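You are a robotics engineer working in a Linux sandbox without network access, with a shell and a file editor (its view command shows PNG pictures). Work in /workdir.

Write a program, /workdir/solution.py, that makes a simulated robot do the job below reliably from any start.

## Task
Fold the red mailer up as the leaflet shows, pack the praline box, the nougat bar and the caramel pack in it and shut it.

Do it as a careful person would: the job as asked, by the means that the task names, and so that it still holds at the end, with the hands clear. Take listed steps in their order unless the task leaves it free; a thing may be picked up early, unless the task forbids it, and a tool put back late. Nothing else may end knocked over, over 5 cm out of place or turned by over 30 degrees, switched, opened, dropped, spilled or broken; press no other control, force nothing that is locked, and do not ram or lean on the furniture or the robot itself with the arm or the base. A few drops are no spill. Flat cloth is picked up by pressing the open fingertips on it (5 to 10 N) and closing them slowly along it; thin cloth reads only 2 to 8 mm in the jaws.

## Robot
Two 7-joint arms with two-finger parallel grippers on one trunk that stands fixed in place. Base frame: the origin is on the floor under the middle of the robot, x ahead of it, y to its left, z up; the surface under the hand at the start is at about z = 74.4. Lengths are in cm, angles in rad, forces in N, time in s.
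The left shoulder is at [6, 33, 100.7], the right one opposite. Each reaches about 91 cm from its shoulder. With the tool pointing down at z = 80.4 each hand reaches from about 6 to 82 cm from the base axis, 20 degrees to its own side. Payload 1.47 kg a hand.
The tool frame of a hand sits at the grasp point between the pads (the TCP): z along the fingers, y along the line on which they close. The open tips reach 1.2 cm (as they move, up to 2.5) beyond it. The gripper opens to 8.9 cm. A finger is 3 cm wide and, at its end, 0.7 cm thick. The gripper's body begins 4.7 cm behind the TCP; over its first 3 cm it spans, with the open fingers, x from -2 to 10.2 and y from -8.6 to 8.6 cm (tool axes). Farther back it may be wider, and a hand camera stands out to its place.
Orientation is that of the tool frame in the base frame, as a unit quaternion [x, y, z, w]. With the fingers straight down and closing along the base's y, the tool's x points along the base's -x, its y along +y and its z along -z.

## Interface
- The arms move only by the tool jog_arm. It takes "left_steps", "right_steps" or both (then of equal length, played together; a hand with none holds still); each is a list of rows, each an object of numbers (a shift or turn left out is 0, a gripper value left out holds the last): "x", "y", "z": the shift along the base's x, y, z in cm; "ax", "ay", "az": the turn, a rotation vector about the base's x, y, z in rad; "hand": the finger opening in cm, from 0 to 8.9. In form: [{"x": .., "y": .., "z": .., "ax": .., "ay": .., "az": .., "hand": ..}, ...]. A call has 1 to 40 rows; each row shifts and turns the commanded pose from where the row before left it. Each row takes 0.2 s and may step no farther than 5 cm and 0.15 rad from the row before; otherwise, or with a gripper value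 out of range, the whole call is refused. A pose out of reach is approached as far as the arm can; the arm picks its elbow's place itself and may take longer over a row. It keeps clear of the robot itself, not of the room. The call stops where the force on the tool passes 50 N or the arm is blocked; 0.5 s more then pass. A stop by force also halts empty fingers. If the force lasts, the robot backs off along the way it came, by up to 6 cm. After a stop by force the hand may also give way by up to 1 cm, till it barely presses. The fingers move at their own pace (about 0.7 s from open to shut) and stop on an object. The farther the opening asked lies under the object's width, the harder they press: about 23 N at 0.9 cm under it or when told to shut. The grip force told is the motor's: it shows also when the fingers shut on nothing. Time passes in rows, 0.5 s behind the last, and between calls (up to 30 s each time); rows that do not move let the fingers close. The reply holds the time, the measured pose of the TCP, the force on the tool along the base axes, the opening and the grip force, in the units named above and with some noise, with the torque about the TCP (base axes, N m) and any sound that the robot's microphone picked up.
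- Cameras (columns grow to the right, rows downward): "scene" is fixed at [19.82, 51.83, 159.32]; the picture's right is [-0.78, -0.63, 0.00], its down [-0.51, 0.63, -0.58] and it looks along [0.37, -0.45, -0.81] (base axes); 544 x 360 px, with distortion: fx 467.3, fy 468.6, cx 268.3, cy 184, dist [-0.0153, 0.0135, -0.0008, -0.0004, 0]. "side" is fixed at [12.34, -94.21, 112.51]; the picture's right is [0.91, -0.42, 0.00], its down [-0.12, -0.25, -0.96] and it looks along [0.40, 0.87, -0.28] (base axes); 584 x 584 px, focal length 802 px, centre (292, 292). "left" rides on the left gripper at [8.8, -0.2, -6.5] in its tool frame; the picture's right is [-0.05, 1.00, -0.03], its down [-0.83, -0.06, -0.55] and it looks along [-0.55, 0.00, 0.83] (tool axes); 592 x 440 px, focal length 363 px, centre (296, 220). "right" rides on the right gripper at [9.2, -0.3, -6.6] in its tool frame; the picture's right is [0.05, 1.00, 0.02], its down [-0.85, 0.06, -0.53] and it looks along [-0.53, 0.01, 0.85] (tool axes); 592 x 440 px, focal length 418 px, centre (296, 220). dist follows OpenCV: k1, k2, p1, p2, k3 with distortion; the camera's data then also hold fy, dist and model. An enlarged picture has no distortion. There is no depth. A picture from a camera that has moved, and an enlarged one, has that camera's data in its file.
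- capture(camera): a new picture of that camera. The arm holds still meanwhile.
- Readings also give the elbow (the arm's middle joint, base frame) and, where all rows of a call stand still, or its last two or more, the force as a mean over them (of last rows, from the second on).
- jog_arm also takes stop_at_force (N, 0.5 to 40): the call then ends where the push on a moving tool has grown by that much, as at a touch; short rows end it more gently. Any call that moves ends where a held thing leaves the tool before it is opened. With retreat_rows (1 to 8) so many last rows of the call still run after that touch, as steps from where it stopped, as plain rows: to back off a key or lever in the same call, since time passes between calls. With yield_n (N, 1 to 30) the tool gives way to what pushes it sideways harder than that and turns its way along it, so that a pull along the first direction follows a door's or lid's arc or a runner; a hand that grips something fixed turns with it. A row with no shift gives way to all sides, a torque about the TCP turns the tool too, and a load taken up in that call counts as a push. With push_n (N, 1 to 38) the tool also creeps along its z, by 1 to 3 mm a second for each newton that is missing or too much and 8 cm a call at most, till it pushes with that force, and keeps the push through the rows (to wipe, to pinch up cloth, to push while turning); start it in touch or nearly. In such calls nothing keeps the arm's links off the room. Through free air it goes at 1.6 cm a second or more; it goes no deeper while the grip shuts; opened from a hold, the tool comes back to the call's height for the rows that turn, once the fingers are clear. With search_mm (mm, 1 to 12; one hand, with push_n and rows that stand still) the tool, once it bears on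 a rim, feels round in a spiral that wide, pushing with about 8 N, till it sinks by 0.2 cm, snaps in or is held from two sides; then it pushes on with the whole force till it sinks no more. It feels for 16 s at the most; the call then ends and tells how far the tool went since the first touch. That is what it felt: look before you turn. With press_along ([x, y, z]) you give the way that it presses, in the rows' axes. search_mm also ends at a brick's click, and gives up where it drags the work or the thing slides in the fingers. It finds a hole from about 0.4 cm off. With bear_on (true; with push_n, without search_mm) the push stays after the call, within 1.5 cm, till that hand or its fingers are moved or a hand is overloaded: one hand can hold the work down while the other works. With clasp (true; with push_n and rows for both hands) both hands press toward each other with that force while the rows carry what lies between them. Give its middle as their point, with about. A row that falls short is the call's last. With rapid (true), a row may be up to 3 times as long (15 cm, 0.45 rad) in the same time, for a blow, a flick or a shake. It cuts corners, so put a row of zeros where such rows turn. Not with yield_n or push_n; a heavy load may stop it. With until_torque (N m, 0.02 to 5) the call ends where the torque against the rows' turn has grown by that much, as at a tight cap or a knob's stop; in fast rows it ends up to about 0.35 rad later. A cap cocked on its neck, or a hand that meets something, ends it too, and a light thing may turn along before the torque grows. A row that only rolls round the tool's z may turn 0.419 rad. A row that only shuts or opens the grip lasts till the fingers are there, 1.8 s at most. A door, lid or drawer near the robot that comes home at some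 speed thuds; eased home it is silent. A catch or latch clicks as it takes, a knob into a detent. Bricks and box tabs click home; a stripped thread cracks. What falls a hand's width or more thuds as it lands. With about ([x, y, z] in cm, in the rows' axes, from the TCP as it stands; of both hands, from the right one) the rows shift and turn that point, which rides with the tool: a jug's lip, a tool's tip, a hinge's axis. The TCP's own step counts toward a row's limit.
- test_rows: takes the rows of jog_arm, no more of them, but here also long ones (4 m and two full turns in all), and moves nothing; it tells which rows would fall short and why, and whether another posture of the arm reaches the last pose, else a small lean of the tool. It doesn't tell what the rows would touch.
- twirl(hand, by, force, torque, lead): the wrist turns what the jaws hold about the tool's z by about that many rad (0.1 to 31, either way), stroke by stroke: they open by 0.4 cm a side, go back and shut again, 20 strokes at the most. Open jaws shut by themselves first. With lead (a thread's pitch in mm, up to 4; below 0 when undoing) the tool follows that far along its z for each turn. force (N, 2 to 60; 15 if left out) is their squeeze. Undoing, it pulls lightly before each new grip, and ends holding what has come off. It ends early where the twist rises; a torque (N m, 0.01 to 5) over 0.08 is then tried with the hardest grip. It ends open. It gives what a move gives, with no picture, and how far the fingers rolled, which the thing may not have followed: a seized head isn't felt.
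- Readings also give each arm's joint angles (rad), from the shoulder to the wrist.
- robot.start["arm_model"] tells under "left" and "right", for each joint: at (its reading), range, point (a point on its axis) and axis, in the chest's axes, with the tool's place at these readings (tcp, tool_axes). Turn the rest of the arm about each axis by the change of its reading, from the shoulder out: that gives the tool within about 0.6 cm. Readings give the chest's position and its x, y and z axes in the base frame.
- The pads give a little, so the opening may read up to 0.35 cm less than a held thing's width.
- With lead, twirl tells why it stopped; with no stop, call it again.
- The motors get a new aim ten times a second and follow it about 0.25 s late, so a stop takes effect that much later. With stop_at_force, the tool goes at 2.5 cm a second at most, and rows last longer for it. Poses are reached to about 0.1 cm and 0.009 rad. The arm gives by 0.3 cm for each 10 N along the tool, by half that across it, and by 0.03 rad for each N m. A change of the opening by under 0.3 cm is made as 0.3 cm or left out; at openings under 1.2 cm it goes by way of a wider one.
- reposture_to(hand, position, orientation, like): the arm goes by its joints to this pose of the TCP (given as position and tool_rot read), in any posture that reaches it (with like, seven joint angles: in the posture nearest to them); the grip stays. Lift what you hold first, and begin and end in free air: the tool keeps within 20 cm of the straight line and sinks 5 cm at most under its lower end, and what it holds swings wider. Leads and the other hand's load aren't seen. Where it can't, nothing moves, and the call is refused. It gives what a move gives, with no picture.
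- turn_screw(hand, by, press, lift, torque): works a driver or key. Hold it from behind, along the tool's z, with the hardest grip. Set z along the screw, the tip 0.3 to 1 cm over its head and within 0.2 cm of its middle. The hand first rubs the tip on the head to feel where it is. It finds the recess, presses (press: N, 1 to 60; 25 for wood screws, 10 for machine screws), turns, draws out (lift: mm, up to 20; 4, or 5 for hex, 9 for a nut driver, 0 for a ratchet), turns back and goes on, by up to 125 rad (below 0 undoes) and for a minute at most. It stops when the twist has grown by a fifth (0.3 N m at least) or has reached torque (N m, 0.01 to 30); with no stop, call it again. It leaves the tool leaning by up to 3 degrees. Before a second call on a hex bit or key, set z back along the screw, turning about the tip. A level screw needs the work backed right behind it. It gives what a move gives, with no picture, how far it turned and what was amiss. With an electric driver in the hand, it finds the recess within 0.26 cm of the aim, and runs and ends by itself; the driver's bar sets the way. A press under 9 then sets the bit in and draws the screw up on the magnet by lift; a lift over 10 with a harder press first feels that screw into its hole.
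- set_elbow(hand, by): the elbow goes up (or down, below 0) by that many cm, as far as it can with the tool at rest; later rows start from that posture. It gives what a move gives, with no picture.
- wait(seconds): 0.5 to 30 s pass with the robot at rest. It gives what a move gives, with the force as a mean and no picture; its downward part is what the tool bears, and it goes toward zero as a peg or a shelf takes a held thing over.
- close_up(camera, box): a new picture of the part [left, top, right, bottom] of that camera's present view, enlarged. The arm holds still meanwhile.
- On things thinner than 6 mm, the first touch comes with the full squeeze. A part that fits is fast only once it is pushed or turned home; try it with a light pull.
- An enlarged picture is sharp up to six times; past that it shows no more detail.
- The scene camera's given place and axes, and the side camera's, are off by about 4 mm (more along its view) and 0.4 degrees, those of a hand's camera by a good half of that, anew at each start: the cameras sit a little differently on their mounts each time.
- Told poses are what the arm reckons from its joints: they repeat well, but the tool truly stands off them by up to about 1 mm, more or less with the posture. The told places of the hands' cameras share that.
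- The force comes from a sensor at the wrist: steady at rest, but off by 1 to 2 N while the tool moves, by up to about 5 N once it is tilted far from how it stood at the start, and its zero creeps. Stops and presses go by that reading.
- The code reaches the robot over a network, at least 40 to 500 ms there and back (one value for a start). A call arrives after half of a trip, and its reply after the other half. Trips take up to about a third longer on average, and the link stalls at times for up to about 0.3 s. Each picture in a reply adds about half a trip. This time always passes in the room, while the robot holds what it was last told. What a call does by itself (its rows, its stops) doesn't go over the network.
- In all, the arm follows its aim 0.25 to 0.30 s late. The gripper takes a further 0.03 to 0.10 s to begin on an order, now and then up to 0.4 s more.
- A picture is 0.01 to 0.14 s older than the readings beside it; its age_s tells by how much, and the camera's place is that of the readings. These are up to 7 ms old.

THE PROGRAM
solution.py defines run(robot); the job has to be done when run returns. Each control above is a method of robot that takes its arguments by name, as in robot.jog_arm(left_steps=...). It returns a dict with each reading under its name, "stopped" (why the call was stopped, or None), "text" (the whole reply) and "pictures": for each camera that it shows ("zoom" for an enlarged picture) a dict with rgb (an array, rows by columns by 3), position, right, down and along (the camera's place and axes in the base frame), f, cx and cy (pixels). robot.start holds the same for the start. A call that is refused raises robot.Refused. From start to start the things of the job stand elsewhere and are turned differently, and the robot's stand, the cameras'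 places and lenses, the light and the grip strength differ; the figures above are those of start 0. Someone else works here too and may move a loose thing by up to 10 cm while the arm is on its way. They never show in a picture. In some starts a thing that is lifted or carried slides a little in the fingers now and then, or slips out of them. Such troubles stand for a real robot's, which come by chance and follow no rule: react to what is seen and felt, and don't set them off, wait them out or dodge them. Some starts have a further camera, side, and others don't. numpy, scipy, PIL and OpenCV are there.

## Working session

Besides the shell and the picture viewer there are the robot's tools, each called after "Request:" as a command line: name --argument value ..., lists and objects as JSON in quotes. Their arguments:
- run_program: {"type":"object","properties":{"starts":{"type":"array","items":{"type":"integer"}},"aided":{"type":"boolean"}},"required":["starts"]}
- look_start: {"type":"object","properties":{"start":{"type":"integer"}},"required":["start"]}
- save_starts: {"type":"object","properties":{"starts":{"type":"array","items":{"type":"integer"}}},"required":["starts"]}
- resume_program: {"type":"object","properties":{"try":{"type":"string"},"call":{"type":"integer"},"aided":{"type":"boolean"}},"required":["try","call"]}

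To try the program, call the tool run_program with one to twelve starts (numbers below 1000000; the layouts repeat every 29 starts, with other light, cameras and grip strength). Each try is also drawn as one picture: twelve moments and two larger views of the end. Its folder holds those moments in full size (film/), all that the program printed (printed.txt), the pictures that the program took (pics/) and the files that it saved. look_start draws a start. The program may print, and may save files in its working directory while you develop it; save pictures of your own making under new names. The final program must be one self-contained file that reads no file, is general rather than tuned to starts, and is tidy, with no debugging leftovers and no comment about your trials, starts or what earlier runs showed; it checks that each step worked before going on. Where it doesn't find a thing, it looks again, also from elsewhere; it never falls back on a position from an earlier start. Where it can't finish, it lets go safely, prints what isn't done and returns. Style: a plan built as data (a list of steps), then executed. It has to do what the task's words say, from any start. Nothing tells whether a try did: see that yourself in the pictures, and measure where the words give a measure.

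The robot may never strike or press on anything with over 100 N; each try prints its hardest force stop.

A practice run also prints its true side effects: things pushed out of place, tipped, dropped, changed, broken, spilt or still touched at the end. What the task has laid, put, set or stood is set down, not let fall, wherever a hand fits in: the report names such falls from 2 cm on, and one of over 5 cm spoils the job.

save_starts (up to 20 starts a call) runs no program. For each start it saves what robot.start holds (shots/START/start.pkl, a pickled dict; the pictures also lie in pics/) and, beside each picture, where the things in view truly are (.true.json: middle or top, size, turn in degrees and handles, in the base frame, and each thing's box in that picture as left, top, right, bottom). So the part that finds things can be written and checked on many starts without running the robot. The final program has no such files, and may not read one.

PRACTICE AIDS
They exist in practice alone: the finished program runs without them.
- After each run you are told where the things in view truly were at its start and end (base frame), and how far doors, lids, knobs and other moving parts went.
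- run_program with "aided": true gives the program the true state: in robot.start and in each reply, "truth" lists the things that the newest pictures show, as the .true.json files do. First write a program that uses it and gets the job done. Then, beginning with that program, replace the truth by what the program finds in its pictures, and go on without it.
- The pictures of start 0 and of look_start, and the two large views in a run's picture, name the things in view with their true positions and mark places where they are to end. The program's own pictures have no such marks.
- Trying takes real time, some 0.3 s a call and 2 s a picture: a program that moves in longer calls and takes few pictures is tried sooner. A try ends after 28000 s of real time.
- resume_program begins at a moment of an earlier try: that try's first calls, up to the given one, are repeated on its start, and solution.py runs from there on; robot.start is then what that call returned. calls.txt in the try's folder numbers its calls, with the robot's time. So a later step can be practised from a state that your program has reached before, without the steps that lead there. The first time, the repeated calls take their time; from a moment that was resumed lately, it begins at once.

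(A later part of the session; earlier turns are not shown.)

```bash
cd /workdir && ls && ls dev && wc -l dev/*.py && cat dev/core.py
```

```text
dev
pics
runs
shots
solution.py
start0
core.py
data.py
dbg.py
e1.py
e10.py
e2.py
e3.py
e4.py
e5.py
e6.py
e7.py
e8.py
e9.py
ed.py
emu
emu.py
feas.py
fold.py
fold_old.py
geo.py
kin.py
l
lib0.py
mk
mont.py
old
ortho.py
p
plan.py
rs
s
see.py
stub.py
t1.py
t2.py
t3.py
t4.py
tile.py
why.py
   394 dev/core.py
    11 dev/data.py
    33 dev/dbg.py
    28 dev/e1.py
    25 dev/e10.py
    21 dev/e2.py
    16 dev/e3.py
    14 dev/e4.py
    10 dev/e5.py
    30 dev/e6.py
     5 dev/e7.py
    20 dev/e8.py
    11 dev/e9.py
     8 dev/ed.py
    66 dev/emu.py
    38 dev/feas.py
   637 dev/fold.py
   101 dev/fold_old.py
    17 dev/geo.py
    41 dev/kin.py
    80 dev/lib0.py
    14 dev/mont.py
    23 dev/ortho.py
    56 dev/plan.py
   195 dev/see.py
    71 dev/stub.py
    20 dev/t1.py
    18 dev/t2.py
    34 dev/t3.py
    15 dev/t4.py
     9 dev/tile.py
    13 dev/why.py
  2074 total
"""Folds the red mailer up, packs the three sweets in it and shuts it.

Places are given in the mailer's frame, in cm and degrees: the origin is on the table under the middle of the
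base, u points to the lid, v to the left and w up. A pose is the TCP's place, the tool's axes and the opening.
"""
import itertools
import re
from collections import namedtuple
from contextlib import suppress
from functools import partial

import cv2
import numpy as np
from scipy import ndimage
from scipy.optimize import least_squares
from scipy.spatial.transform import Rotation as Rot

U, V, W = np.eye(3)
LEFT, RIGHT = 1, -1
BACK, FRONT = 1, -1
NAME = {LEFT: "left", RIGHT: "right"}
CARD = 0.3
RIM = 7.05
LID_CREASE = np.array([5.9, 0, RIM])
WIDE = 8.6
CRUISE = 31
EASY = 0.3
TRIES = 4
SWEET_HEIGHT = 1.6
RED = 0.62
MOUNT_DOUBT = (0.25, 0.25, 0.4, 0.004, 0.004, 0.004)

Sweet = namedtuple("Sweet", "colour length width")


class Trouble(Exception):
    """A step did not work."""


def require(condition, complaint):
    if not condition:
        raise Trouble(complaint)


# ---------------------------------------------------------------- geometry

def vec(*v):
    return np.array(v, float)


def unit(v):
    return np.asarray(v, float) / np.linalg.norm(v, axis=-1, keepdims=True)


def sin(deg):
    return np.sin(np.radians(deg))


def cos(deg):
    return np.cos(np.radians(deg))


def heading(deg):
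    return vec(cos(deg), sin(deg), 0)


def bearing(v):
    return np.degrees(np.arctan2(v[1], v[0]))


def turn(axis, deg):
    return Rot.from_rotvec(unit(axis) * np.radians(deg)).as_matrix()


def on_arc(hinge, out, radius, angle):
    return hinge + radius * (cos(angle) * out + sin(angle) * W)


def swung(pose, hinge, axis, angle):
    """The pose turned about a crease."""
    spin = turn(axis, angle)
    return hinge + spin @ (pose[0] - hinge), spin @ pose[1], pose[2]


def facing(camera, u=0.0, v=0.0):
    """Tool axes with the fingers down and the camera on the given side; the wrist leans by u and v degrees."""
    x = unit(camera)
    down = np.column_stack([x, np.cross(-W, x), -W])
    if abs(x[0]) > abs(x[1]):
        return turn(U, -v) @ turn(V, u) @ down
    return turn(V, u) @ turn(U, -v) @ down


def leaning(camera, lean):
    """Tool axes with the wrist leaning toward the camera's side."""
    return turn(np.cross(W, camera), lean) @ facing(camera)


def tip_reach(opening):
    """How far the fingertips stand beyond the TCP: the fingers swing on links."""
    return np.sqrt(5.5 ** 2 - (opening / 2 - 0.9) ** 2) - 3.0


def tips_at(point, axes, opening):
    """The pose that puts the point midway between the fingertips there."""
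    return np.asarray(point, float) - tip_reach(opening) * axes[:, 2], axes, opening


def pad_offset(axes, opening, side):
    """From the TCP to the end of the pad on the given side, at the height of that finger's lowest corner."""
    corner = 1.25 * abs(axes[2, 0]) + 0.35 * (1 - np.hypot(axes[2, 1], axes[2, 2]))
    return tip_reach(opening) * axes[:, 2] + np.sign(axes[:, 1] @ side) * opening / 2 * axes[:, 1] - corner * W


def pad_at(point, axes, opening, side):
    return np.asarray(point, float) - pad_offset(axes, opening, side), axes, opening


def lifted(pose, height):
    return vec(*pose[0][:2], max(pose[0][2], height)), *pose[1:]


def backed(pose, distance=5):
    return pose[0] - distance * pose[1][:, 2], *pose[1:]


def spread(path, step):
    """Fills a path in, from after its first pose, so that no two poses are farther apart than a row may go."""
    poses = []
    for (point, axes, _), (goal, tool, opening) in zip(path, path[1:]):
        spin = Rot.from_matrix(tool @ axes.T).as_rotvec()
        n = int(max(np.linalg.norm(goal - point) / step, np.linalg.norm(spin) / 0.145) - 1e-6) + 1
        poses += [(point + t * (goal - point), Rot.from_rotvec(t * spin).as_matrix() @ axes, opening)
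                  for t in np.arange(1, n + 1) / n]
    return poses


class Frame:
    """A level frame that stands in the base frame."""

    def __init__(self, origin, yaw):
        self.origin, self.yaw, self.axes = np.array(origin, float), yaw, turn(W, yaw)

    def to_base(self, points):
        return self.origin + np.asarray(points) @ self.axes.T

    def from_base(self, points):
        return (np.asarray(points) - self.origin) @ self.axes

    def poses_to_base(self, poses):
        return [(self.to_base(point), self.axes @ axes, opening) for point, axes, opening in poses]

    def moved(self, u, v, yaw, w=0.0):
        return Frame(self.to_base((u, v, w)), self.yaw + yaw)

    def distance(self, other):
        return np.linalg.norm(other.origin - self.origin) + abs(other.yaw - self.yaw) / 3


WORKPLACE = Frame((48, 12, 74.2), 0)


# ---------------------------------------------------------------- the arms

class Chain:
    """An arm's joints, for trying a stroke out from many postures at once."""

    BULK = np.transpose([(0, 0, -8), (0, 0, -24), (7, 0, -8)])

    def __init__(self, model, chest):
        self.rest, self.axes = np.array(model["at"]), np.array(model["axis"])
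        self.low, self.high = np.transpose(model["range"])
        self.shoulder = np.add(chest, model["point"][0])
        self.links = np.diff(model["point"] + [model["tcp"]], axis=0)
        self.tool = np.transpose(model["tool_axes"])
        self.cross = np.array([np.cross(np.eye(3), axis) for axis in self.axes])

    def forward(self, q):
        """For each posture: the places of the joints and the TCP, the joints' axes and the tool's axes."""
        angle = (q - self.rest)[..., None, None]
        turns = np.eye(3) + np.sin(angle) * self.cross + (1 - np.cos(angle)) * (self.cross @ self.cross)
        turns = np.stack(list(itertools.accumulate(turns.swapaxes(0, 1), np.matmul)), 1)
        links = np.einsum("njab,jb->nja", turns, self.links)
        places = self.shoulder + np.cumsum(np.concatenate([0 * links[:, :1], links], 1), 1)
        return places, np.einsum("njab,jb->nja", turns, self.axes), turns[:, -1] @ self.tool

    def solve(self, q, pose, rounds, damping, firm=False):
        """Brings the postures to the pose by the least motion; also gives the leeway left, in rad.

        For a firm press the arm also has to keep away from singular postures.
        """
        for _ in range(rounds):
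            places, axes, tool = self.forward(q)
            miss = np.hstack([pose[0] - places[:, -1], 30 * Rot.from_matrix(pose[1] @ tool.swapaxes(1, 2)).as_rotvec()])
            rates = np.concatenate([np.cross(axes, places[:, -1:] - places[:, :-1]), 30 * axes], 2)
            change = (rates @ np.linalg.solve(rates.swapaxes(1, 2) @ rates + damping * np.eye(6), miss[..., None]))[..., 0]
            q = np.clip(q + change / np.maximum(1, 2.5 * np.abs(change).max(1, keepdims=True)), self.low, self.high)
        places -= self.shoulder
        hand = places[:, -1:] + (tool @ self.BULK).swapaxes(1, 2)
        hand[..., 2] = np.maximum(hand[..., 2], 0)
        ends = np.delete(np.minimum(q - self.low, self.high - q), 3, 1).min(1)
        stretched, twisted = q[:, 3] - 0.5, 2.5 - np.abs(q[:, 4])
        bulge_at_shoulder = (q[:, 1] < 0) & (q[:, 2] * self.axes[0, 2] < 0)
        folded = 3 * (3.17 - 0.2 * np.minimum(q[:, 2] ** 2, 1.5 + 0.6 * bulge_at_shoulder) - q[:, 3])
        singular = (np.linalg.svd(rates, compute_uv=False)[:, -1] - 2.5) / 15 if firm else ends
        spare = [ends, stretched, twisted, folded, singular, (np.linalg.norm(hand, axis=2).min(1) - 12.5) / 10,
                 (places[:, 3, 2] + 0.4 * np.minimum(places[:, 3, 0], 0)) / 30]
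        return q, np.where(np.linalg.norm(miss, axis=1) < 0.3, np.min(spare, 0), -np.linalg.norm(miss, axis=1) / 30)

    def leeway(self, q, poses, firm):
        """The least leeway that each posture keeps along the poses; a joint that has to race has none."""
        least = np.full(len(q), EASY)
        for pose in poses:
            last, (q, spare) = q, self.solve(q, pose, 4, 0.2, firm)
            least = np.min([least, spare, 0.8 - np.abs(q - last).max(1)], 0)
        return least

    def posture(self, poses, firm):
        """The leeway and the joints of the best posture to begin the poses in; a high elbow is preferred."""
        outward = self.axes[0, 2] * np.radians(bearing(poses[0][0] - self.shoulder))
        seeds = [(outward - swivel, pitch, swivel, 1.7, 0, 1.2, roll) for swivel, pitch, roll
                 in itertools.product(np.linspace(-1.5, 1.5, 7), (-0.7, 0.7), (-2.5, 0, 2.5))]
        q, _ = self.solve(np.array(seeds), poses[0], 25, 4)
        least = self.leeway(q, poses, firm)
        best = np.argmax(least - 0.02 * np.abs(q[:, [2, 4]]).sum(1))
        return least[best], q[best]


class Arms:
    """Both arms, moved by poses in the mailer's frame."""

    def __init__(self, robot, frame):
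        self.robot, self.reply, self.frame = robot, robot.start, frame
        self.aim = {h: self.measured(h) for h in NAME}
        self.chains = {h: Chain(robot.start["arm_model"][NAME[h]], robot.start["chest position"]) for h in NAME}
        self.carrying, self.clicks = False, 0

    def measured(self, h):
        return (np.array(self.reply[NAME[h] + "_position"], float),
                Rot.from_quat(self.reply[NAME[h] + "_tool_rot"]).as_matrix())

    def place(self, h):
        return self.frame.from_base(self.measured(h)[0])

    def width(self, h):
        return self.reply[NAME[h] + "_width"]

    def force(self, h):
        return np.array(self.reply[NAME[h] + "_wrist_force"], float) @ self.frame.axes

    def shoulder(self, h):
        return self.frame.from_base(self.chains[h].shoulder)

    def shifted(self, h, by=(0, 0, 0), opening=None):
        """The pose that was last asked for, shifted."""
        point, axes = self.aim[h]
        return self.frame.from_base(point) + by, self.frame.axes.T @ axes, opening

    def rows(self, h, poses):
        point, axes = self.aim[h]
        rows = []
        for goal, tool, opening in poses:
            change = np.r_[goal - point, Rot.from_matrix(tool @ axes.T).as_rotvec()]
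            rows.append(dict(zip(("x", "y", "z", "ax", "ay", "az"), map(float, change))))
            if opening is not None:
                rows[-1]["hand"] = float(np.clip(opening, 0, 8.9))
            point, axes = goal, tool
        return rows

    def parted(self, why):
        """Whether a call stopped only because card that was being pushed has left the fingers."""
        return bool(why) and "left the tool" in why and not self.carrying

    def move_both(self, paths, step=3.0, **options):
        """Plays the paths together; tells whether a touch ended them early."""
        for _ in range(20):
            if not any(paths.values()):
                return False
            paths = {h: spread([self.shifted(h), *path], step) for h, path in paths.items() if path}
            count = min(40, max(map(len, paths.values())))
            batch = {h: self.frame.poses_to_base((path + path[-1:] * count)[:count]) for h, path in paths.items()}
            self.reply = self.robot.jog_arm(**{NAME[h] + "_steps": self.rows(h, batch[h]) for h in batch}, **options)
            why, short = self.reply["stopped"], "out of reach" in self.reply["text"]
            self.clicks += "click" in self.reply["text"]
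            for h in batch:
                self.aim[h] = self.measured(h) if why or short or "push_n" in options else batch[h][-1][:2]
                require(why or not short or np.linalg.norm(self.aim[h][0] - batch[h][-1][0]) < 0.6,
                        "a pose is out of reach")
            if self.parted(why):
                count = max(1, int(re.search(r"row (\d+)", why).group(1)) - 1)
            elif why:
                require("as much as was asked" in why, why)
                return True
            paths = {h: path[count:] for h, path in paths.items()}
        raise Trouble("the hand makes no headway")

    def move(self, h, path, step=3.0, **options):
        return self.move_both({h: path}, step, **options)

    def touch(self, h, by, force=3.0, step=0.1):
        """Creeps by that shift till the hand meets something; tells whether it did."""
        return self.move(h, [self.shifted(h, by)], step, stop_at_force=force)

    def grip(self, h, opening):
        self.move(h, [self.shifted(h, opening=opening)] * 2)
        return self.width(h)

    def push(self, h, pose, force, rows=5, stay=False):
        self.move(h, [pose] * rows, push_n=force, press_along=[0, 0, -1], bear_on=stay)

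    def bear_down(self, h, force):
        """Keeps pressing straight down, with the sideways strain taken out."""
        idle = self.force(h)
        self.push(h, self.shifted(h), force, 3, stay=True)
        strain = (self.force(h) - idle) * (1, 1, 0)
        self.push(h, self.shifted(h, strain / 15), force, 3, stay=True)

    def lean_in(self, h, force):
        """Sinks in short steps till the hand presses with about that force, metered by the arm's own give."""
        for _ in range(4):
            if (missing := force - self.force(h)[2]) > 2:
                self.move(h, [self.shifted(h, -missing / 27 * W)] * 3, 0.2)

    def wait(self, seconds):
        self.reply = self.robot.wait(seconds=seconds)

    def aloft(self, h, pose):
        """The pose lifted clear of everything, and drawn in where the arm would not reach that far."""
        point, axes, opening = lifted(pose, CRUISE)
        while True:
            wrist = (point - self.shoulder(h)) @ axes - 24.7 * W
            if np.hypot(wrist[2], np.hypot(*wrist[:2]) - 7.6) < 62.5:
                return point, axes, opening
            point = point - 0.3 * heading(bearing(point - self.shoulder(h)))

    def way_down(self, h, pose):
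        return [self.aloft(h, pose)] + [lifted(pose, max(pose[0][2] + 3, 11)), pose] * int(pose[0][2] < CRUISE)

    def posture(self, h, stroke, firm=False):
        path = self.way_down(h, stroke[0]) + list(stroke[1:]) + self.way_down(h, stroke[-1])[1::-1]
        return self.chains[h].posture(self.frame.poses_to_base(path[:1] + spread(path, 6)), firm)

    def leeway(self, strokes, floor=-np.inf):
        """The least leeway in any of these (hand, stroke) pairs; it is not worked out below the floor."""
        least = EASY
        for h, stroke in strokes:
            if least > floor:
                least = min(least, self.posture(h, stroke)[0])
        return least

    def easiest(self, ways, strokes, enough=EASY):
        """The first way whose strokes leave the joints enough leeway, or else the one that leaves the most."""
        best, most = None, -np.inf
        for way in ways:
            if most < enough and (leeway := self.leeway(strokes(way), most)) > most:
                best, most = way, leeway
        st(self, 'way %.2f %s' % (most, best))
        return best

    def rise(self, h):
        if self.shifted(h)[0][2] < CRUISE - 0.5:
            self.move(h, self.way_down(h, self.shifted(h))[1::-1], 4.5)

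    def descend(self, h, pose):
        require(not self.move(h, [pose], 1, stop_at_force=10), "something is in the hand's way")

    def cross_to(self, h, pose, joints):
        """Goes to the pose by the joints; if no way leads straight to that posture, by way of any other."""
        point, axes, _ = self.frame.poses_to_base([pose])[0]
        go = partial(self.robot.reposture_to, hand=NAME[h], position=point.tolist(),
                     orientation=Rot.from_matrix(axes).as_quat().tolist())
        for _ in range(3):
            try:
                self.reply = go(like=joints.tolist())
            except self.robot.Refused:
                self.reply = go()
                with suppress(self.robot.Refused):
                    self.reply = go(like=joints.tolist())
            why = self.reply["stopped"]
            self.aim[h] = self.measured(h) if why else (point, axes)
            if not self.parted(why):
                break
        require(not why, why)

    def travel(self, h, *stroke, firm=False):
        """Crosses over to the start of a stroke, in a posture that suits all of it, and feels its way down."""
        self.rise(h)
        leeway, joints = self.posture(h, stroke, firm)
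        above, *down = self.way_down(h, stroke[0])
        self.cross_to(h, above, joints)
        if leeway < EASY or firm: st(self, 'tight %s %.2f %s' % (NAME[h], leeway, joints if firm else ''))
        self.move(h, down[:1] or [above], 4.5)
        if down:
            self.descend(h, down[1])
```

```bash
cd /workdir && cat dev/plan.py dev/stub.py && cat dev/mk dev/l dev/s dev/rs
```

```text
# ---------------------------------------------------------------- the plan

PLAN = [
    ("find the flat mailer", find_blank, ()),
    ("bring it within reach", place_blank, ()),
    ("raise the front wall", raise_wall, (FRONT,)),
    ("raise the back wall", raise_wall, (BACK,)),
    ("fold the right back ear in", fold_ear, (RIGHT, BACK)),
    ("fold the right front ear in", fold_ear, (RIGHT, FRONT)),
    ("fold the left back ear in", fold_ear, (LEFT, BACK)),
    ("fold the left front ear in", fold_ear, (LEFT, FRONT)),
    ("raise the left side wall", raise_side, (LEFT, hold_base)),
    ("roll the left inner wall in", roll_side, (LEFT, hold_ears)),
    ("raise the right side wall", raise_side, (RIGHT, hold_floor)),
    ("roll the right inner wall in", roll_side, (RIGHT, hold_rim)),
    ("pack the praline box", pack, (Sweet("blue", 10, 5.4), -U, vec(0.25, 0, 0.3), (12,))),
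    ("pack the nougat bar", pack, (Sweet("yellow", 11, 3.5), -V, vec(-1.1, 0, 1.9), (0, 10, -10, 20, -20))),
    ("pack the caramel pack", pack, (Sweet("green", 8.6, 4.6), -V, vec(-1.1, 0, 3.5), (0, 10, -10, 20, -20))),
    ("fold the left wing in", fold_wing, (LEFT,)),
    ("fold the right wing in", fold_wing, (RIGHT,)),
    ("shut the lid", shut_lid, (RIGHT,)),
]


def stand_back(job):
    """Lets go of whatever is held and takes both hands out of the way."""
    job.carrying, job.holds = False, {}
    for h in sorted(NAME, key=lambda h: -job.place(h)[2]):
        for action in (release, park):
            try:
                action(job, h)
            except (Trouble, job.robot.Refused) as trouble:
                print(f"The {NAME[h]} hand could not stand back: {trouble}")


def attempt(job, what, step, arguments):
    for _ in range(TRIES):
        try:
            st(job, '==' + what)
            step(job, *arguments)
            return True
        except (Trouble, job.robot.Refused) as trouble:
            st(job, 'TROUBLE %s' % trouble, LEFT, RIGHT)
            print(f"Could not {what}: {trouble}")
            stand_back(job)
    return False


def run(robot):
    job = Job(robot)
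    for done, step in enumerate(PLAN):
        if not attempt(job, *step):
            print("Not done:", "; ".join(what for what, _, _ in PLAN[done:]))
            return
    print("The mailer is folded, packed and shut.")
import pickle,builtins,traceback
np.set_printoptions(precision=2,suppress=True,linewidth=200)
_f=open('log.txt','w')
def log(*k): builtins.print(*k,file=_f,flush=True)
MODEL={'left': {'at': [0.65956, -0.14137, 0.05306, 1.85598, 0.00716, 1.42576, -2.43107], 'range': [[-3.05433, 3.05433], [-2.02458, 2.05949], [-3.05433, 3.05433], [-0.05236, 3.15905], [-3.05433, 3.05433], [-1.65806, 3.10669], [-3.05433, 3.05433]], 'point': [[6.0, 33.0, 0.0], [6.0, 33.0, 0.0], [2.74, 35.53, 29.01], [6.67, 32.13, 29.75], [33.15, 9.24, 32.5], [33.15, 9.24, 32.5], [38.92, 4.27, 22.81]], 'axis': [[0.0, 0.0, -1.0], [0.6128, 0.7903, 0.0], [0.1114, -0.0864, -0.99], [0.6534, 0.7569, 0.0075], [-0.7498, 0.6459, 0.1434], [0.6527, 0.7576, 0.0004], [-0.0012, 0.0005, 1.0]], 'slides': [False, False, False, False, False, False, False], 'tcp': [38.94, 4.27, 7.83], 'tool_axes': [[-1.0, 0.0006, -0.0012], [0.0006, 1.0, -0.0005], [0.0012, -0.0005, -1.0]]}, 'right': {'at': [-1.13307, -0.60772, 0.67911, 2.18864, 0.36861, 1.45805, 2.54836], 'range': [[-3.05433, 3.05433], [-2.02458, 2.05949], [-3.05433, 3.05433], [-0.05236, 3.15905], [-3.05433, 3.05433], [-1.65806, 3.10669], [-3.05433, 3.05433]], 'point': [[6.0, -33.0, 0.0], [6.0, -33.0, 0.0], [-1.09, -17.85, 24.06], [3.32, -19.49, 26.39], [33.8, -36.6, 29.68], [33.8, -36.6, 29.68], [40.1, -40.84, 19.97]], 'axis': [[0.0, 0.0, 1.0], [0.9057, 0.4239, 0.0], [-0.242, 0.5171, 0.821], [0.4861, 0.7969, -0.3586], [0.8247, -0.5541, -0.1135], [0.5577, 0.8301, -0.0007], [-0.0012, 0.0, -1.0]], 'slides': [False, False, False, False, False, False, False], 'tcp':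 [40.08, -40.84, 4.99], 'tool_axes': [[-1.0, -0.0017, 0.0012], [-0.0017, 1.0, 0.0], [-0.0012, 0.0, -1.0]]}}
def _T(a):
    a.seen.update({t['name']:t for t in a.reply.get('truth',[])})
    return {t['name']:t for t in a.reply.get('truth',[])}
def ang(a):
    T={''.join(w[0] for w in n.split()[2:]).upper():t['now'] for n,t in _T(a).items() if 'now' in t and 'mailer' in n}
    return ' '.join('%s=%.0f'%(n,T[n]) for n in sorted(T) if abs(T[n])>2.6 and (abs(T[n]-90)>4.6 or n in('L','TF','LLW','RLW')))
def where(a):
    m=_T(a).get('red mailer')
    if not m: return ''
    return '%s %.0f/%.0f'%(a.frame.from_base(m['centre']).round(1),(m['yaw']+90-a.frame.yaw+90)%180-90,m['tilt'])
def st(a,name,*hs,idle=0):
    if name[:2]=='==': a.step=name[2:]; return log('==',a.step,a.robot.n,round(a.reply['t']))
    if name.startswith('TROUBLE'):
        log('  joints',a.joints(1),a.joints(-1),a.place(1),a.place(-1))
        for c in('side','scene'):
            try: a.robot.capture(camera=c)
            except Exception: pass
    if name.startswith(('item','laid','slid')) and a.step[9:] in _T(a):
        t=a.seen[a.step[9:]]; name+=' true %s %s %s'%(t['centre'] if name[0]=='i' else a.frame.from_base(t['centre']).round(1),t['yaw'],t['size'][:2])
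    log(' ',name,' '.join('%s F%s w%.2f'%(NAME[h][0],(a.force(h)-idle).round(1),a.width(h)) for h in hs),where(a),ang(a))
class Spy:
    def __init__(s,r): s.r=r; s.start={'arm_model':MODEL,**r.start}; s.Refused=r.Refused; s.n=0
    def __getattr__(s,k):
        def f(**w):
            rep=getattr(s.r,k)(**w); s.n+=1
            extra=[l[:260] for l in rep['text'].split('\n') if not l.startswith(('t:','left_','right_','chest','left joints','right joints')) and 'as much as was asked' not in l]
            if extra and k!='capture': log('   !',s.n,k,[x.replace('; the commanded pose is now the measured one','').replace('the held thing left the tool','LEFT').replace('stopped in ','') for x in extra],[n[0] for n in w if 'steps' in n],rep.get('left_wrist_force'),rep.get('right_wrist_force'),[(t['centre'][:2],t['yaw']) for t in rep.get('truth',[]) if t['name']=='red mailer'])
            return rep
        return f
Job0=Job
class Job(Job0):
    def __init__(s,robot):
        global JOB; JOB=s
        super().__init__(Spy(robot)); s.seen={}; s.pics=[]; s.step=''; _T(s)
    def joints(s,h): return s.reply[NAME[h]+'_joint angles']
    def view(s,h):
        r=s.robot.capture(camera=NAME[h]); p=dict(r['pictures'][NAME[h]]); s.reply={**s.reply,'truth':r.get('truth',[])}; _T(s)
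        s.pics.append(dict(pic=p,h=h,step=s.step,raised=set(s.raised),truth=dict(s.seen),frame=(s.frame.origin,s.frame.yaw),tool=s.measured(h),width=s.width(h),carry=s.carrying,mounts=s.mounts,tables=s.tables,n=s.robot.n))
        return View(p,s.mounts[h],s.tables.get(h))
def snap(job,*cams):
    for c in cams or ('scene',):
        p=job.robot.capture(camera=c); job.reply={**job.reply,'truth':p.get('truth',[])}; p=p['pictures'][c]
        if c in('left','right'): continue
        d=job.frame.to_base((0,0,6))-p['position']; z=d@p['along']; x=p['cx']+p['f']*(d@p['right'])/z; y=p['cy']+p['f']*(d@p['down'])/z; r=p['f']*17/z
        job.robot.close_up(camera=c,box=[int(max(0,x-r)),int(max(0,y-r*.75)),int(min(p['rgb'].shape[1],x+r)),int(min(p['rgb'].shape[0],y+r*.75))])
run0=run
def guarded(f):
    try: f()
    except Exception: builtins.print('CRASH'); log(traceback.format_exc()[-1200:])
    log('STATE',dict(mounts={h:m.round(4).tolist() for h,m in JOB.mounts.items()},tables={h:np.round(t,2).tolist() for h,t in JOB.tables.items()},z=round(JOB.frame.origin[2],2)))
    pickle.dump(JOB.pics,open('pics.pkl','wb'))
def run(robot): guarded(lambda:run0(robot))
def resumed(robot,raised=(),holds={}):
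    job=Job(robot); job.mounts={h:np.array(m) for h,m in STATE['mounts'].items()}; job.tables=STATE['tables']
    if 'red mailer' not in job.seen: snap(job,'left','right'); _T(job)
    m=job.seen['red mailer']; job.frame=Frame((*m['centre'][:2],STATE['z']),m['yaw']%180-90); job.raised=set(raised); job.holds=dict(holds)
    return job
def execute(job,steps):
    for s in steps:
        if not attempt(job,*s): return log('GAVE UP')
WALLS=[('wall',1),('wall',-1)]
def exact(keys):
    global ang
    def ang(a):
        T={''.join(w[0] for w in n.split()[2:]).upper():t['now'] for n,t in _T(a).items() if 'now' in t and 'mailer' in n}
        return ' '.join('%s=%.1f'%(n,T[n]) for n in keys.split() if n in T)
#!/bin/bash
cd /workdir/dev; cat core.py see.py fold.py plan.py stub.py $1 > ../solution.py
#!/bin/bash
cd /workdir; n=${1:-$(ls runs | tail -1 | cut -c1-3)}; for d in runs/${n}*; do echo "#### $d"; grep -v -E "row [23] .left hand.: LEFT.. ..l..|row [23] .right hand.: LEFT.. ..r..|way 0.30 |  (bite|level|top|taken|drawn|look|item) " $d/log.txt | sed -E 's/\[ ?-?0\.[0-2]? +-?0\.[0-2]? +0\.[12]\] -?[01]\/0//' | cut -c1-150; done
#!/usr/bin/env python3
import sys,glob,re,os
n=sys.argv[1] if len(sys.argv)>1 else sorted(os.listdir('/workdir/runs'))[-1][:3]
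for d in sorted(glob.glob('/workdir/runs/%s*'%n)):
    t=open(d+'/log.txt').read(); f=lambda p:' '.join(re.findall(p,t))
    rolls=[(re.findall(r'  press \d+',r),'click' in r) for r in re.findall(r'== roll.*?(?=\n==|\Z)',t,re.S)]
    looks=sorted(re.findall(r'look \w+ (\S+)',t))
    print(d.split('_')[1],'found',f(r'found (\S+ dz \S+)'),'drags',t.count('dragged'),'takes',t.count('taken'),'looks',*looks[:3],'spring',f(r'spring (\S+)'),'rolls',*['%d%s'%(len(a),'c'*c) for a,c in rolls],'slid',f(r'slid (\S+)'),'packed',f(r'packed (0.(?!00)\d+)'),'bent',f(r'bent .*? r F\[ *(\S+)'),'home',f(r'home (-?0\S+)'),'gape',f(r'gape (\S+)'))
    step=''
    for l in t.split('\n'):
        if l[:2]=='==': step=l
        if 'TROUBLE' in l or 'Error' in l: print('   ',step,l[:230])
#!/bin/bash
# dev/rs 071_start41 e9.py
cd /workdir; dev/mk $2; grep -h "^STATE" runs/$1/log.txt | sed 's/^STATE /STATE=/' >> solution.py
```

```bash
cd /workdir && sed -n 1,345p dev/fold.py
```

```text
# ---------------------------------------------------------------- standing by and holding

def standby(h):
    """Beside the mailer, with its near side in the camera's view."""
    return vec(-2, 22 * h, CRUISE), facing(h * V), WIDE


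def hover(job, h, point, height):
    """Brings that hand's camera to where it looks straight down on the point."""
    def pose(roll):
        axes = leaning(heading(bearing(point - job.shoulder(h)) + roll), -32)
        return vec(*point[:2], height) - axes @ (9, 0, -6.5), axes, WIDE

    job.travel(h, pose(job.easiest((0, -45 * h, -90 * h, -120 * h, 90 * h), lambda roll: [(h, [pose(roll)])])))


def let_go(job, h, opening):
    job.grip(h, opening)
    job.move(h, [backed(job.shifted(h))])


def release(job, h):
    if job.place(h)[2] < 20:
        let_go(job, h, job.width(h) + 1.5)


def park(job, h):
    if job.holds.pop(h, None) is hold_wall:
        let_go(job, h, 3)
    if np.linalg.norm(job.place(h) - job.aloft(h, standby(h))[0]) > 2:
        job.travel(h, standby(h))


def press_on(job, h, point, lean, opening, force):
    job.travel(h, tips_at(point + 1.3 * W, facing(h * V, v=lean * h), opening))
    require(job.touch(h, -2.1 * W, step=0.15), "there is no card under the holding hand")
    job.bear_down(h, force)


def hold_base(job, h):
    press_on(job, h, vec(0, 3 * h, CARD), 20, 5, 26)


def hold_floor(job, h):
    press_on(job, h, vec(0, 0.5 * h, CARD), 20, 0, 26)


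def hold_rim(job, h):
    press_on(job, h, vec(-1.6, 9.5 * h, RIM), 9, 5, 26)


def hold_beside_lid(job, h):
    """Leans well out of the lid's way; so slanted, a harder press would squeeze the box out from under the fingers."""
    press_on(job, h, vec(0, 10.05 * h, RIM), 22, 8, 9)


def hold_wall(job, h):
    """Pinches a finished side wall, which also keeps the box from turning."""
    job.travel(h, tips_at((-2.2, 8.94 * h, 5.2), facing(-U, u=-10), 4.4))
    require(0.6 < job.grip(h, 0) < 1.5, "the side wall is not between the fingers")


def locate(job, h):
    """Has that hand find the mailer from beside it, or else from higher up; gives how far it has moved."""
    first = job.frame
    for _ in range(4):
        park(job, h)
        last = job.frame
        if not job.look(h):
            job.travel(h, lifted(standby(h), 46))
            require(job.look(h), "the mailer is not to be seen as it should be by now")
        elif job.frame.distance(last) < 3:
            return job.frame.distance(first)
    raise Trouble("the mailer's place stays uncertain")


def hold(job, h, how):
    """Pins the mailer with one hand, and has the other look where it now lies."""
    for _ in range(3):
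        if job.holds.get(h) is not how:
            if job.holds.get(h) is hold_wall:
                park(job, h)
            locate(job, -h)
            job.holds[h] = how
            how(job, h)
        if locate(job, -h) < 2:
            return
        park(job, h)
    raise Trouble("the mailer does not stay in its place")


def feel_card(job, h, axes):
    """Touches the flat card with the outer finger; gives the height of its upper face."""
    idle = job.force(h)
    require(job.touch(h, -2 * W, step=0.07), "there is no card under the finger")
    return (job.place(h) + pad_offset(axes, WIDE, h * V))[2] + (job.force(h) - idle)[2] / 23


# ---------------------------------------------------------------- finding and placing the blank

def spot_blank(job):
    job.frame = WORKPLACE
    hover(job, RIGHT, vec(0, -38, 0), 55)
    for u, v in ((0, 6), (12, 12), (-8, 0), (10, -6)):
        hover(job, LEFT, vec(u, v, 0), 55)
        view = job.view(LEFT)
        frame, met = fit([view], BLANK, search(view, BLANK, WORKPLACE.moved(u, v, 0), 25, range(-90, 91, 4)), (), 1)
        if met > 0.6:
            return frame
    raise Trouble("the flat mailer is not to be seen")


def find_blank(job):
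    """Finds the flat mailer, and learns from four views of it and a touch how the cameras sit on their mounts."""
    job.frame, views = spot_blank(job), []
    for h in NAME:
        hover(job, h, vec(6, 4 * h, 0), 42)
        views.append(job.view(h))
        job.tables[h] = views[-1].surroundings(job.frame.to_base(BLANK))
        park(job, h)
        views.append(job.view(h))
    axes = facing(U, v=6)
    job.frame, met = fit(views, BLANK, job.frame, job.mounts.values(), 1)
    require(met > 0.6, "the views of the flat mailer do not agree")
    job.travel(LEFT, pad_at((0, 8, CARD + 1.2), axes, WIDE, V))
    level = feel_card(job, LEFT, axes) - CARD - 0.09
    job.frame, _ = fit(views, BLANK, job.frame.moved(0, 0, 0, level), job.mounts.values())
    st(job, 'found %.2f dz %.2f' % (met, level))


def farthest_strokes(job, frame):
    """The strokes that ask most of the arms, were the blank to lie there."""
    strokes = [(RIGHT, [(3 * W, leaning(-U, 12), 0)]), (RIGHT, roll_and_rock(RIGHT))]
    for h in NAME:
        strokes += [(h, ear_stroke(h, BACK)), (h, ear_stroke(h, FRONT)), (h, wing_stroke(h)),
                    (h, flap_stroke(h, 16.92 * h * V, 6.73, sum(side_lift(h), [])[::3]))]
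    there = Frame(job.frame.from_base(frame.origin), frame.yaw - job.frame.yaw)
    return [(h, there.poses_to_base(stroke)) for h, stroke in strokes]


def other_places(frame):
    """Places for the blank within the depth of table that it takes up now, the nearest first."""
    def extent(place):
        points = place.to_base(BLANK[:, 0])
        return points[:, 0].min(), points[:, 0].max(), points[:, 1].max()

    near, far, left = extent(frame)
    places = []
    for share, x, y in itertools.product((1, 0.75, 0.5, 0.25, 0), (0, 0.5, 1), (0, 2, 4, 7)):
        low, high, side = extent(Frame((0, 0, 0), share * frame.yaw))
        origin = (1 - x) * (near - low) + x * (far + 1 - high), left - side - y, frame.origin[2]
        places.append(Frame(origin, share * frame.yaw))
    return sorted(places, key=frame.distance)


def drag(job, goal):
    """Slides the blank to the goal with a hand on each side flap; the hands go farther, as they creep on it."""
    shift, angle = 1.15 * job.frame.from_base(goal.origin), 1.3 * (goal.yaw - job.frame.yaw)
    shares = np.linspace(0, 1, int(np.linalg.norm(shift) + abs(angle) / 4) + 3)

    def slid(pose):
        return [Frame(t * shift, t * angle).poses_to_base([pose])[0] for t in shares]

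    for h in NAME:
        job.travel(h, *slid(tips_at((0, 13 * h, 1.4), facing(h * V, v=10 * h), 5)))
        require(job.touch(h, -2 * W), "there is no card under the hand")
    job.move_both({h: [job.shifted(h, -0.6 * W)] * 2 + slid(job.shifted(h, -0.6 * W)) for h in NAME})
    st(job, 'dragged to %s %.0f' % (shift, angle), LEFT, RIGHT)
    job.move_both({h: [job.shifted(h, 3 * W)] for h in NAME}, 1)
    job.frame = goal
    for h in NAME:
        park(job, h)


def place_blank(job):
    """Moves the blank only if the arms cannot do every fold where it lies."""
    goal = None
    for _ in range(3):
        hold(job, LEFT, hold_base)
        if job.leeway(farthest_strokes(job, job.frame)) > 0.14:
            return
        goal = goal or job.easiest(other_places(job.frame), partial(farthest_strokes, job), 0.24)
        drag(job, goal)


# ---------------------------------------------------------------- getting a flat flap between the fingers

def lift_edge(job, h, hinge, length, push):
    """Raises a flap that lies flat, by the friction of one pad on its cut edge, and goes round that edge."""
    axes, out = facing(U, v=6 * h), h * V

    def at(radius, angle=0.0, up=0.0):
        return pad_at(on_arc(hinge, out, radius, angle) + up * W, axes, WIDE, out)

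    job.descend(h, at(length - 1.4, up=0.9))
    idle = job.force(h)
    level = feel_card(job, h, axes)
    hinge = hinge + (level - CARD) * W
    job.move(h, [at(length - 1.4, up=0.6), at(length + 0.6, up=0.6), at(length + 0.6), at(length + 0.6)], 1)
    st(job, 'level %.2f' % level, h, idle=idle)
    hinge = hinge + max(0, (job.force(h) - idle)[2] - 0.4) / 23 * W
    bite = 0.2
    for _ in range(4):
        job.move(h, [at(length - bite)], 0.3)
        felt = (job.force(h) - idle) @ out
        st(job, 'bite %.2f' % bite, h, idle=idle)
        if felt > push - 0.7:
            break
        bite += (push + 0.3 - felt) / 14
    job.move(h, [at(length - bite + 0.3 * bite * sin(t), t) for t in (0.5, 1, 2, 4, 7, 10, *range(15, 71, 5))], 0.7)
    st(job, 'top', h, idle=idle)
    job.move(h, [at(length + 1.0, t) for t in np.linspace(70, 15, 5)], 1.5)


def flap_grip(h, hinge, radius, lean):
    """The pinch on a flap that stands at 65 degrees."""
    return tips_at(on_arc(hinge + CARD / 2 * W, h * V, radius, 65), facing(U, lean, 25 * h), 0)


def flap_stroke(h, hinge, length, lift):
    """The key poses of raising a flap and then lifting by it."""
    return [pad_at(hinge + (length + out) * h * V + up * W, facing(U, v=lean * h), WIDE, h * V)
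            for out, up, lean in ((-1.4, 7, 6), (0.6, 0, 6), (2, 0.5, 25))] + lift + [backed(lift[-1])]


def take_flap(job, h, hinge, length, push, lift):
    """Raises a flat flap on that hand's side and pinches it, ready for the lift."""
    axes, out, grasp = facing(U, v=25 * h), h * V, lift[0]
    across = grasp[1][:, 1] * np.sign(grasp[1][:, 1] @ out)
    stroke = flap_stroke(h, hinge, length, lift)
    job.travel(h, *stroke)
    for extra in (0, 1.5, 3, 0):
        lift_edge(job, h, hinge, length, push + extra)
        job.move(h, [pad_at(on_arc(hinge + CARD / 2 * W, out, length, t) + 1.3 * axes[:, 2], axes, 4, out)
                     for t in np.linspace(16.5, 63.5, 8)], 1)
        job.move(h, [(grasp[0] - (g - CARD) / 2 * across, grasp[1], g) for g in (4, 3.3, 2.6, 1.9, 1.3)], 0.6)
        job.move(h, [grasp] * 4)
        st(job, 'taken', h)
        if has_card(job, h):
            return
        job.move(h, [job.shifted(h, 5 * W), stroke[0]], 1.5)
    raise Trouble("the flap does not come off the table")


def has_card(job, h):
    return 0.12 < job.width(h) < 0.8


# ---------------------------------------------------------------- front and back wall

def ear_hinge(h, end):
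    return vec(9.5 * end, 9.0 * h, 0)


def with_wall(pose, end, angle):
    return swung(pose, vec(5.9 * end, 0, CARD / 2), -end * V, angle)


def wall_grip(h, end, angle, opening=0):
    """A pinch on the front wall's top or on the back wall's flat ear, with that wall at the angle."""
    v, slant = (4, 10) if end == FRONT else (12.4, 39)
    upright = facing(h * V, v=slant * h)
    point, axes, _ = with_wall(tips_at((5.9 * end, v * h, 4), upright, 0), end, angle - 90)
    if end == FRONT and angle < 90:
        return point + (axes - upright)[:, 2], upright, opening
    return point, axes, opening


def wall_ways(end):
    """The ways to raise a wall: which hand lifts it, leaning how far, and up to which angle."""
    ways = itertools.product((end, -end), (70, 60, 80), (25, 35, 15))
    return [(h, lean, top) for h, top, lean in ways if top - lean <= 45]


def wall_lift(end, h, lean, top):
    grasp = flap_grip(h, ear_hinge(h, end), 1.8, lean * end)
    return [with_wall(grasp, end, t) for t in range(0, top + 1, 5)]


def wall_strokes(end, h, lean, top):
    first, bent, last = (wall_grip(-h, end, angle, 3.6) for angle in (top, 133, 84))
    return [(h, flap_stroke(h, ear_hinge(h, end), 5.45, wall_lift(end, h, lean, top)[::2])),
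            (-h, [backed(first, 6), first, bent, last, backed(last)])]


def raise_wall(job, end):
    """One hand lifts the wall by an ear; the other takes it over and bends it well past upright, so that it stays."""
    h, lean, top = way = job.easiest(wall_ways(end), lambda way: wall_strokes(end, *way))
    lift, takeover = wall_lift(end, h, lean, top), dict(wall_strokes(end, *way))[-h]
    hold(job, -h, hold_base)
    take_flap(job, h, ear_hinge(h, end), 5.45, 5, lift)
    job.raised.add(("wall", end))
    job.move(h, lift, 1)
    st(job, 'up', h)
    require(has_card(job, h), "the ear slid out of the fingers")
    del job.holds[-h]
    job.travel(-h, *takeover)
    job.move(-h, [takeover[1]], 1)
    job.grip(-h, 0)
    st(job, 'both', -h, h)
    require(job.width(-h) > 0.12, "the wall is not between the fingers")
    let_go(job, h, 5)
    st(job, 'one', -h, h)
    park(job, h)
    job.move(-h, [wall_grip(-h, end, t) for t in np.linspace(top, 133, 14)])
    st(job, 'over', -h)
    require(has_card(job, -h), "the wall slid out of the fingers")
    job.wait(12)
    job.move(-h, [wall_grip(-h, end, t) for t in np.linspace(133, 84, 10)])
    let_go(job, -h, 3)


# ---------------------------------------------------------------- ears and wings

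def behind_flap(h, end, hinge, radius, angle, axes):
    """The shut fingers against the back of a flap that turns about an upright crease."""
    along = cos(angle) * h * V - sin(angle) * end * U
    push = -sin(angle) * h * V - cos(angle) * end * U
    bulk = 1.6 * abs(axes[:, 0] @ push) + 0.7 * abs(axes[:, 1] @ push) + CARD / 2
    return tips_at(hinge + radius * along - bulk * push, axes, 0)


def ear_pose(h, end, angle, wide=0):
    leans = ((10, -15, -25), (30, 27, 20)) if end == BACK else ((6, 10, 15), (3, 10, 20))
    u, v = (np.interp(angle, (0, 60, 155), lean) for lean in leans)
    hinge = vec(6.1 * end, 9.0 * h, np.interp(angle, (0, 45), (2.8, 2.4)) + wide / 4)
    return behind_flap(h, end, hinge, np.interp(angle, (0, 45), (5, 4.2)) + wide, angle, facing(h * V, u, v * h))


def wing_pose(h, angle, wide=0):
    axes = facing(h * V, np.interp(angle, (0, 60, 155), (5, -5, -28)), 18 * h)
    return behind_flap(h, BACK, vec(5.9, 8.2 * h, 12.3), 4.6 + wide, angle, axes)


def sweep_stroke(pose_at, first, last):
    """From beside a flap round behind it, along with it, and back till it no longer follows."""
    arc = [pose_at(t) for t in np.linspace(first, last, 22)]
    return [pose_at(first + 5, 4)] + arc + [(pose_at(t)[0], arc[-1][1], 0) for t in np.linspace(last, 70, 8)]


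def ear_stroke(h, end):
    return sweep_stroke(partial(ear_pose, h, end), -20 if end == BACK else -32, 168)
```

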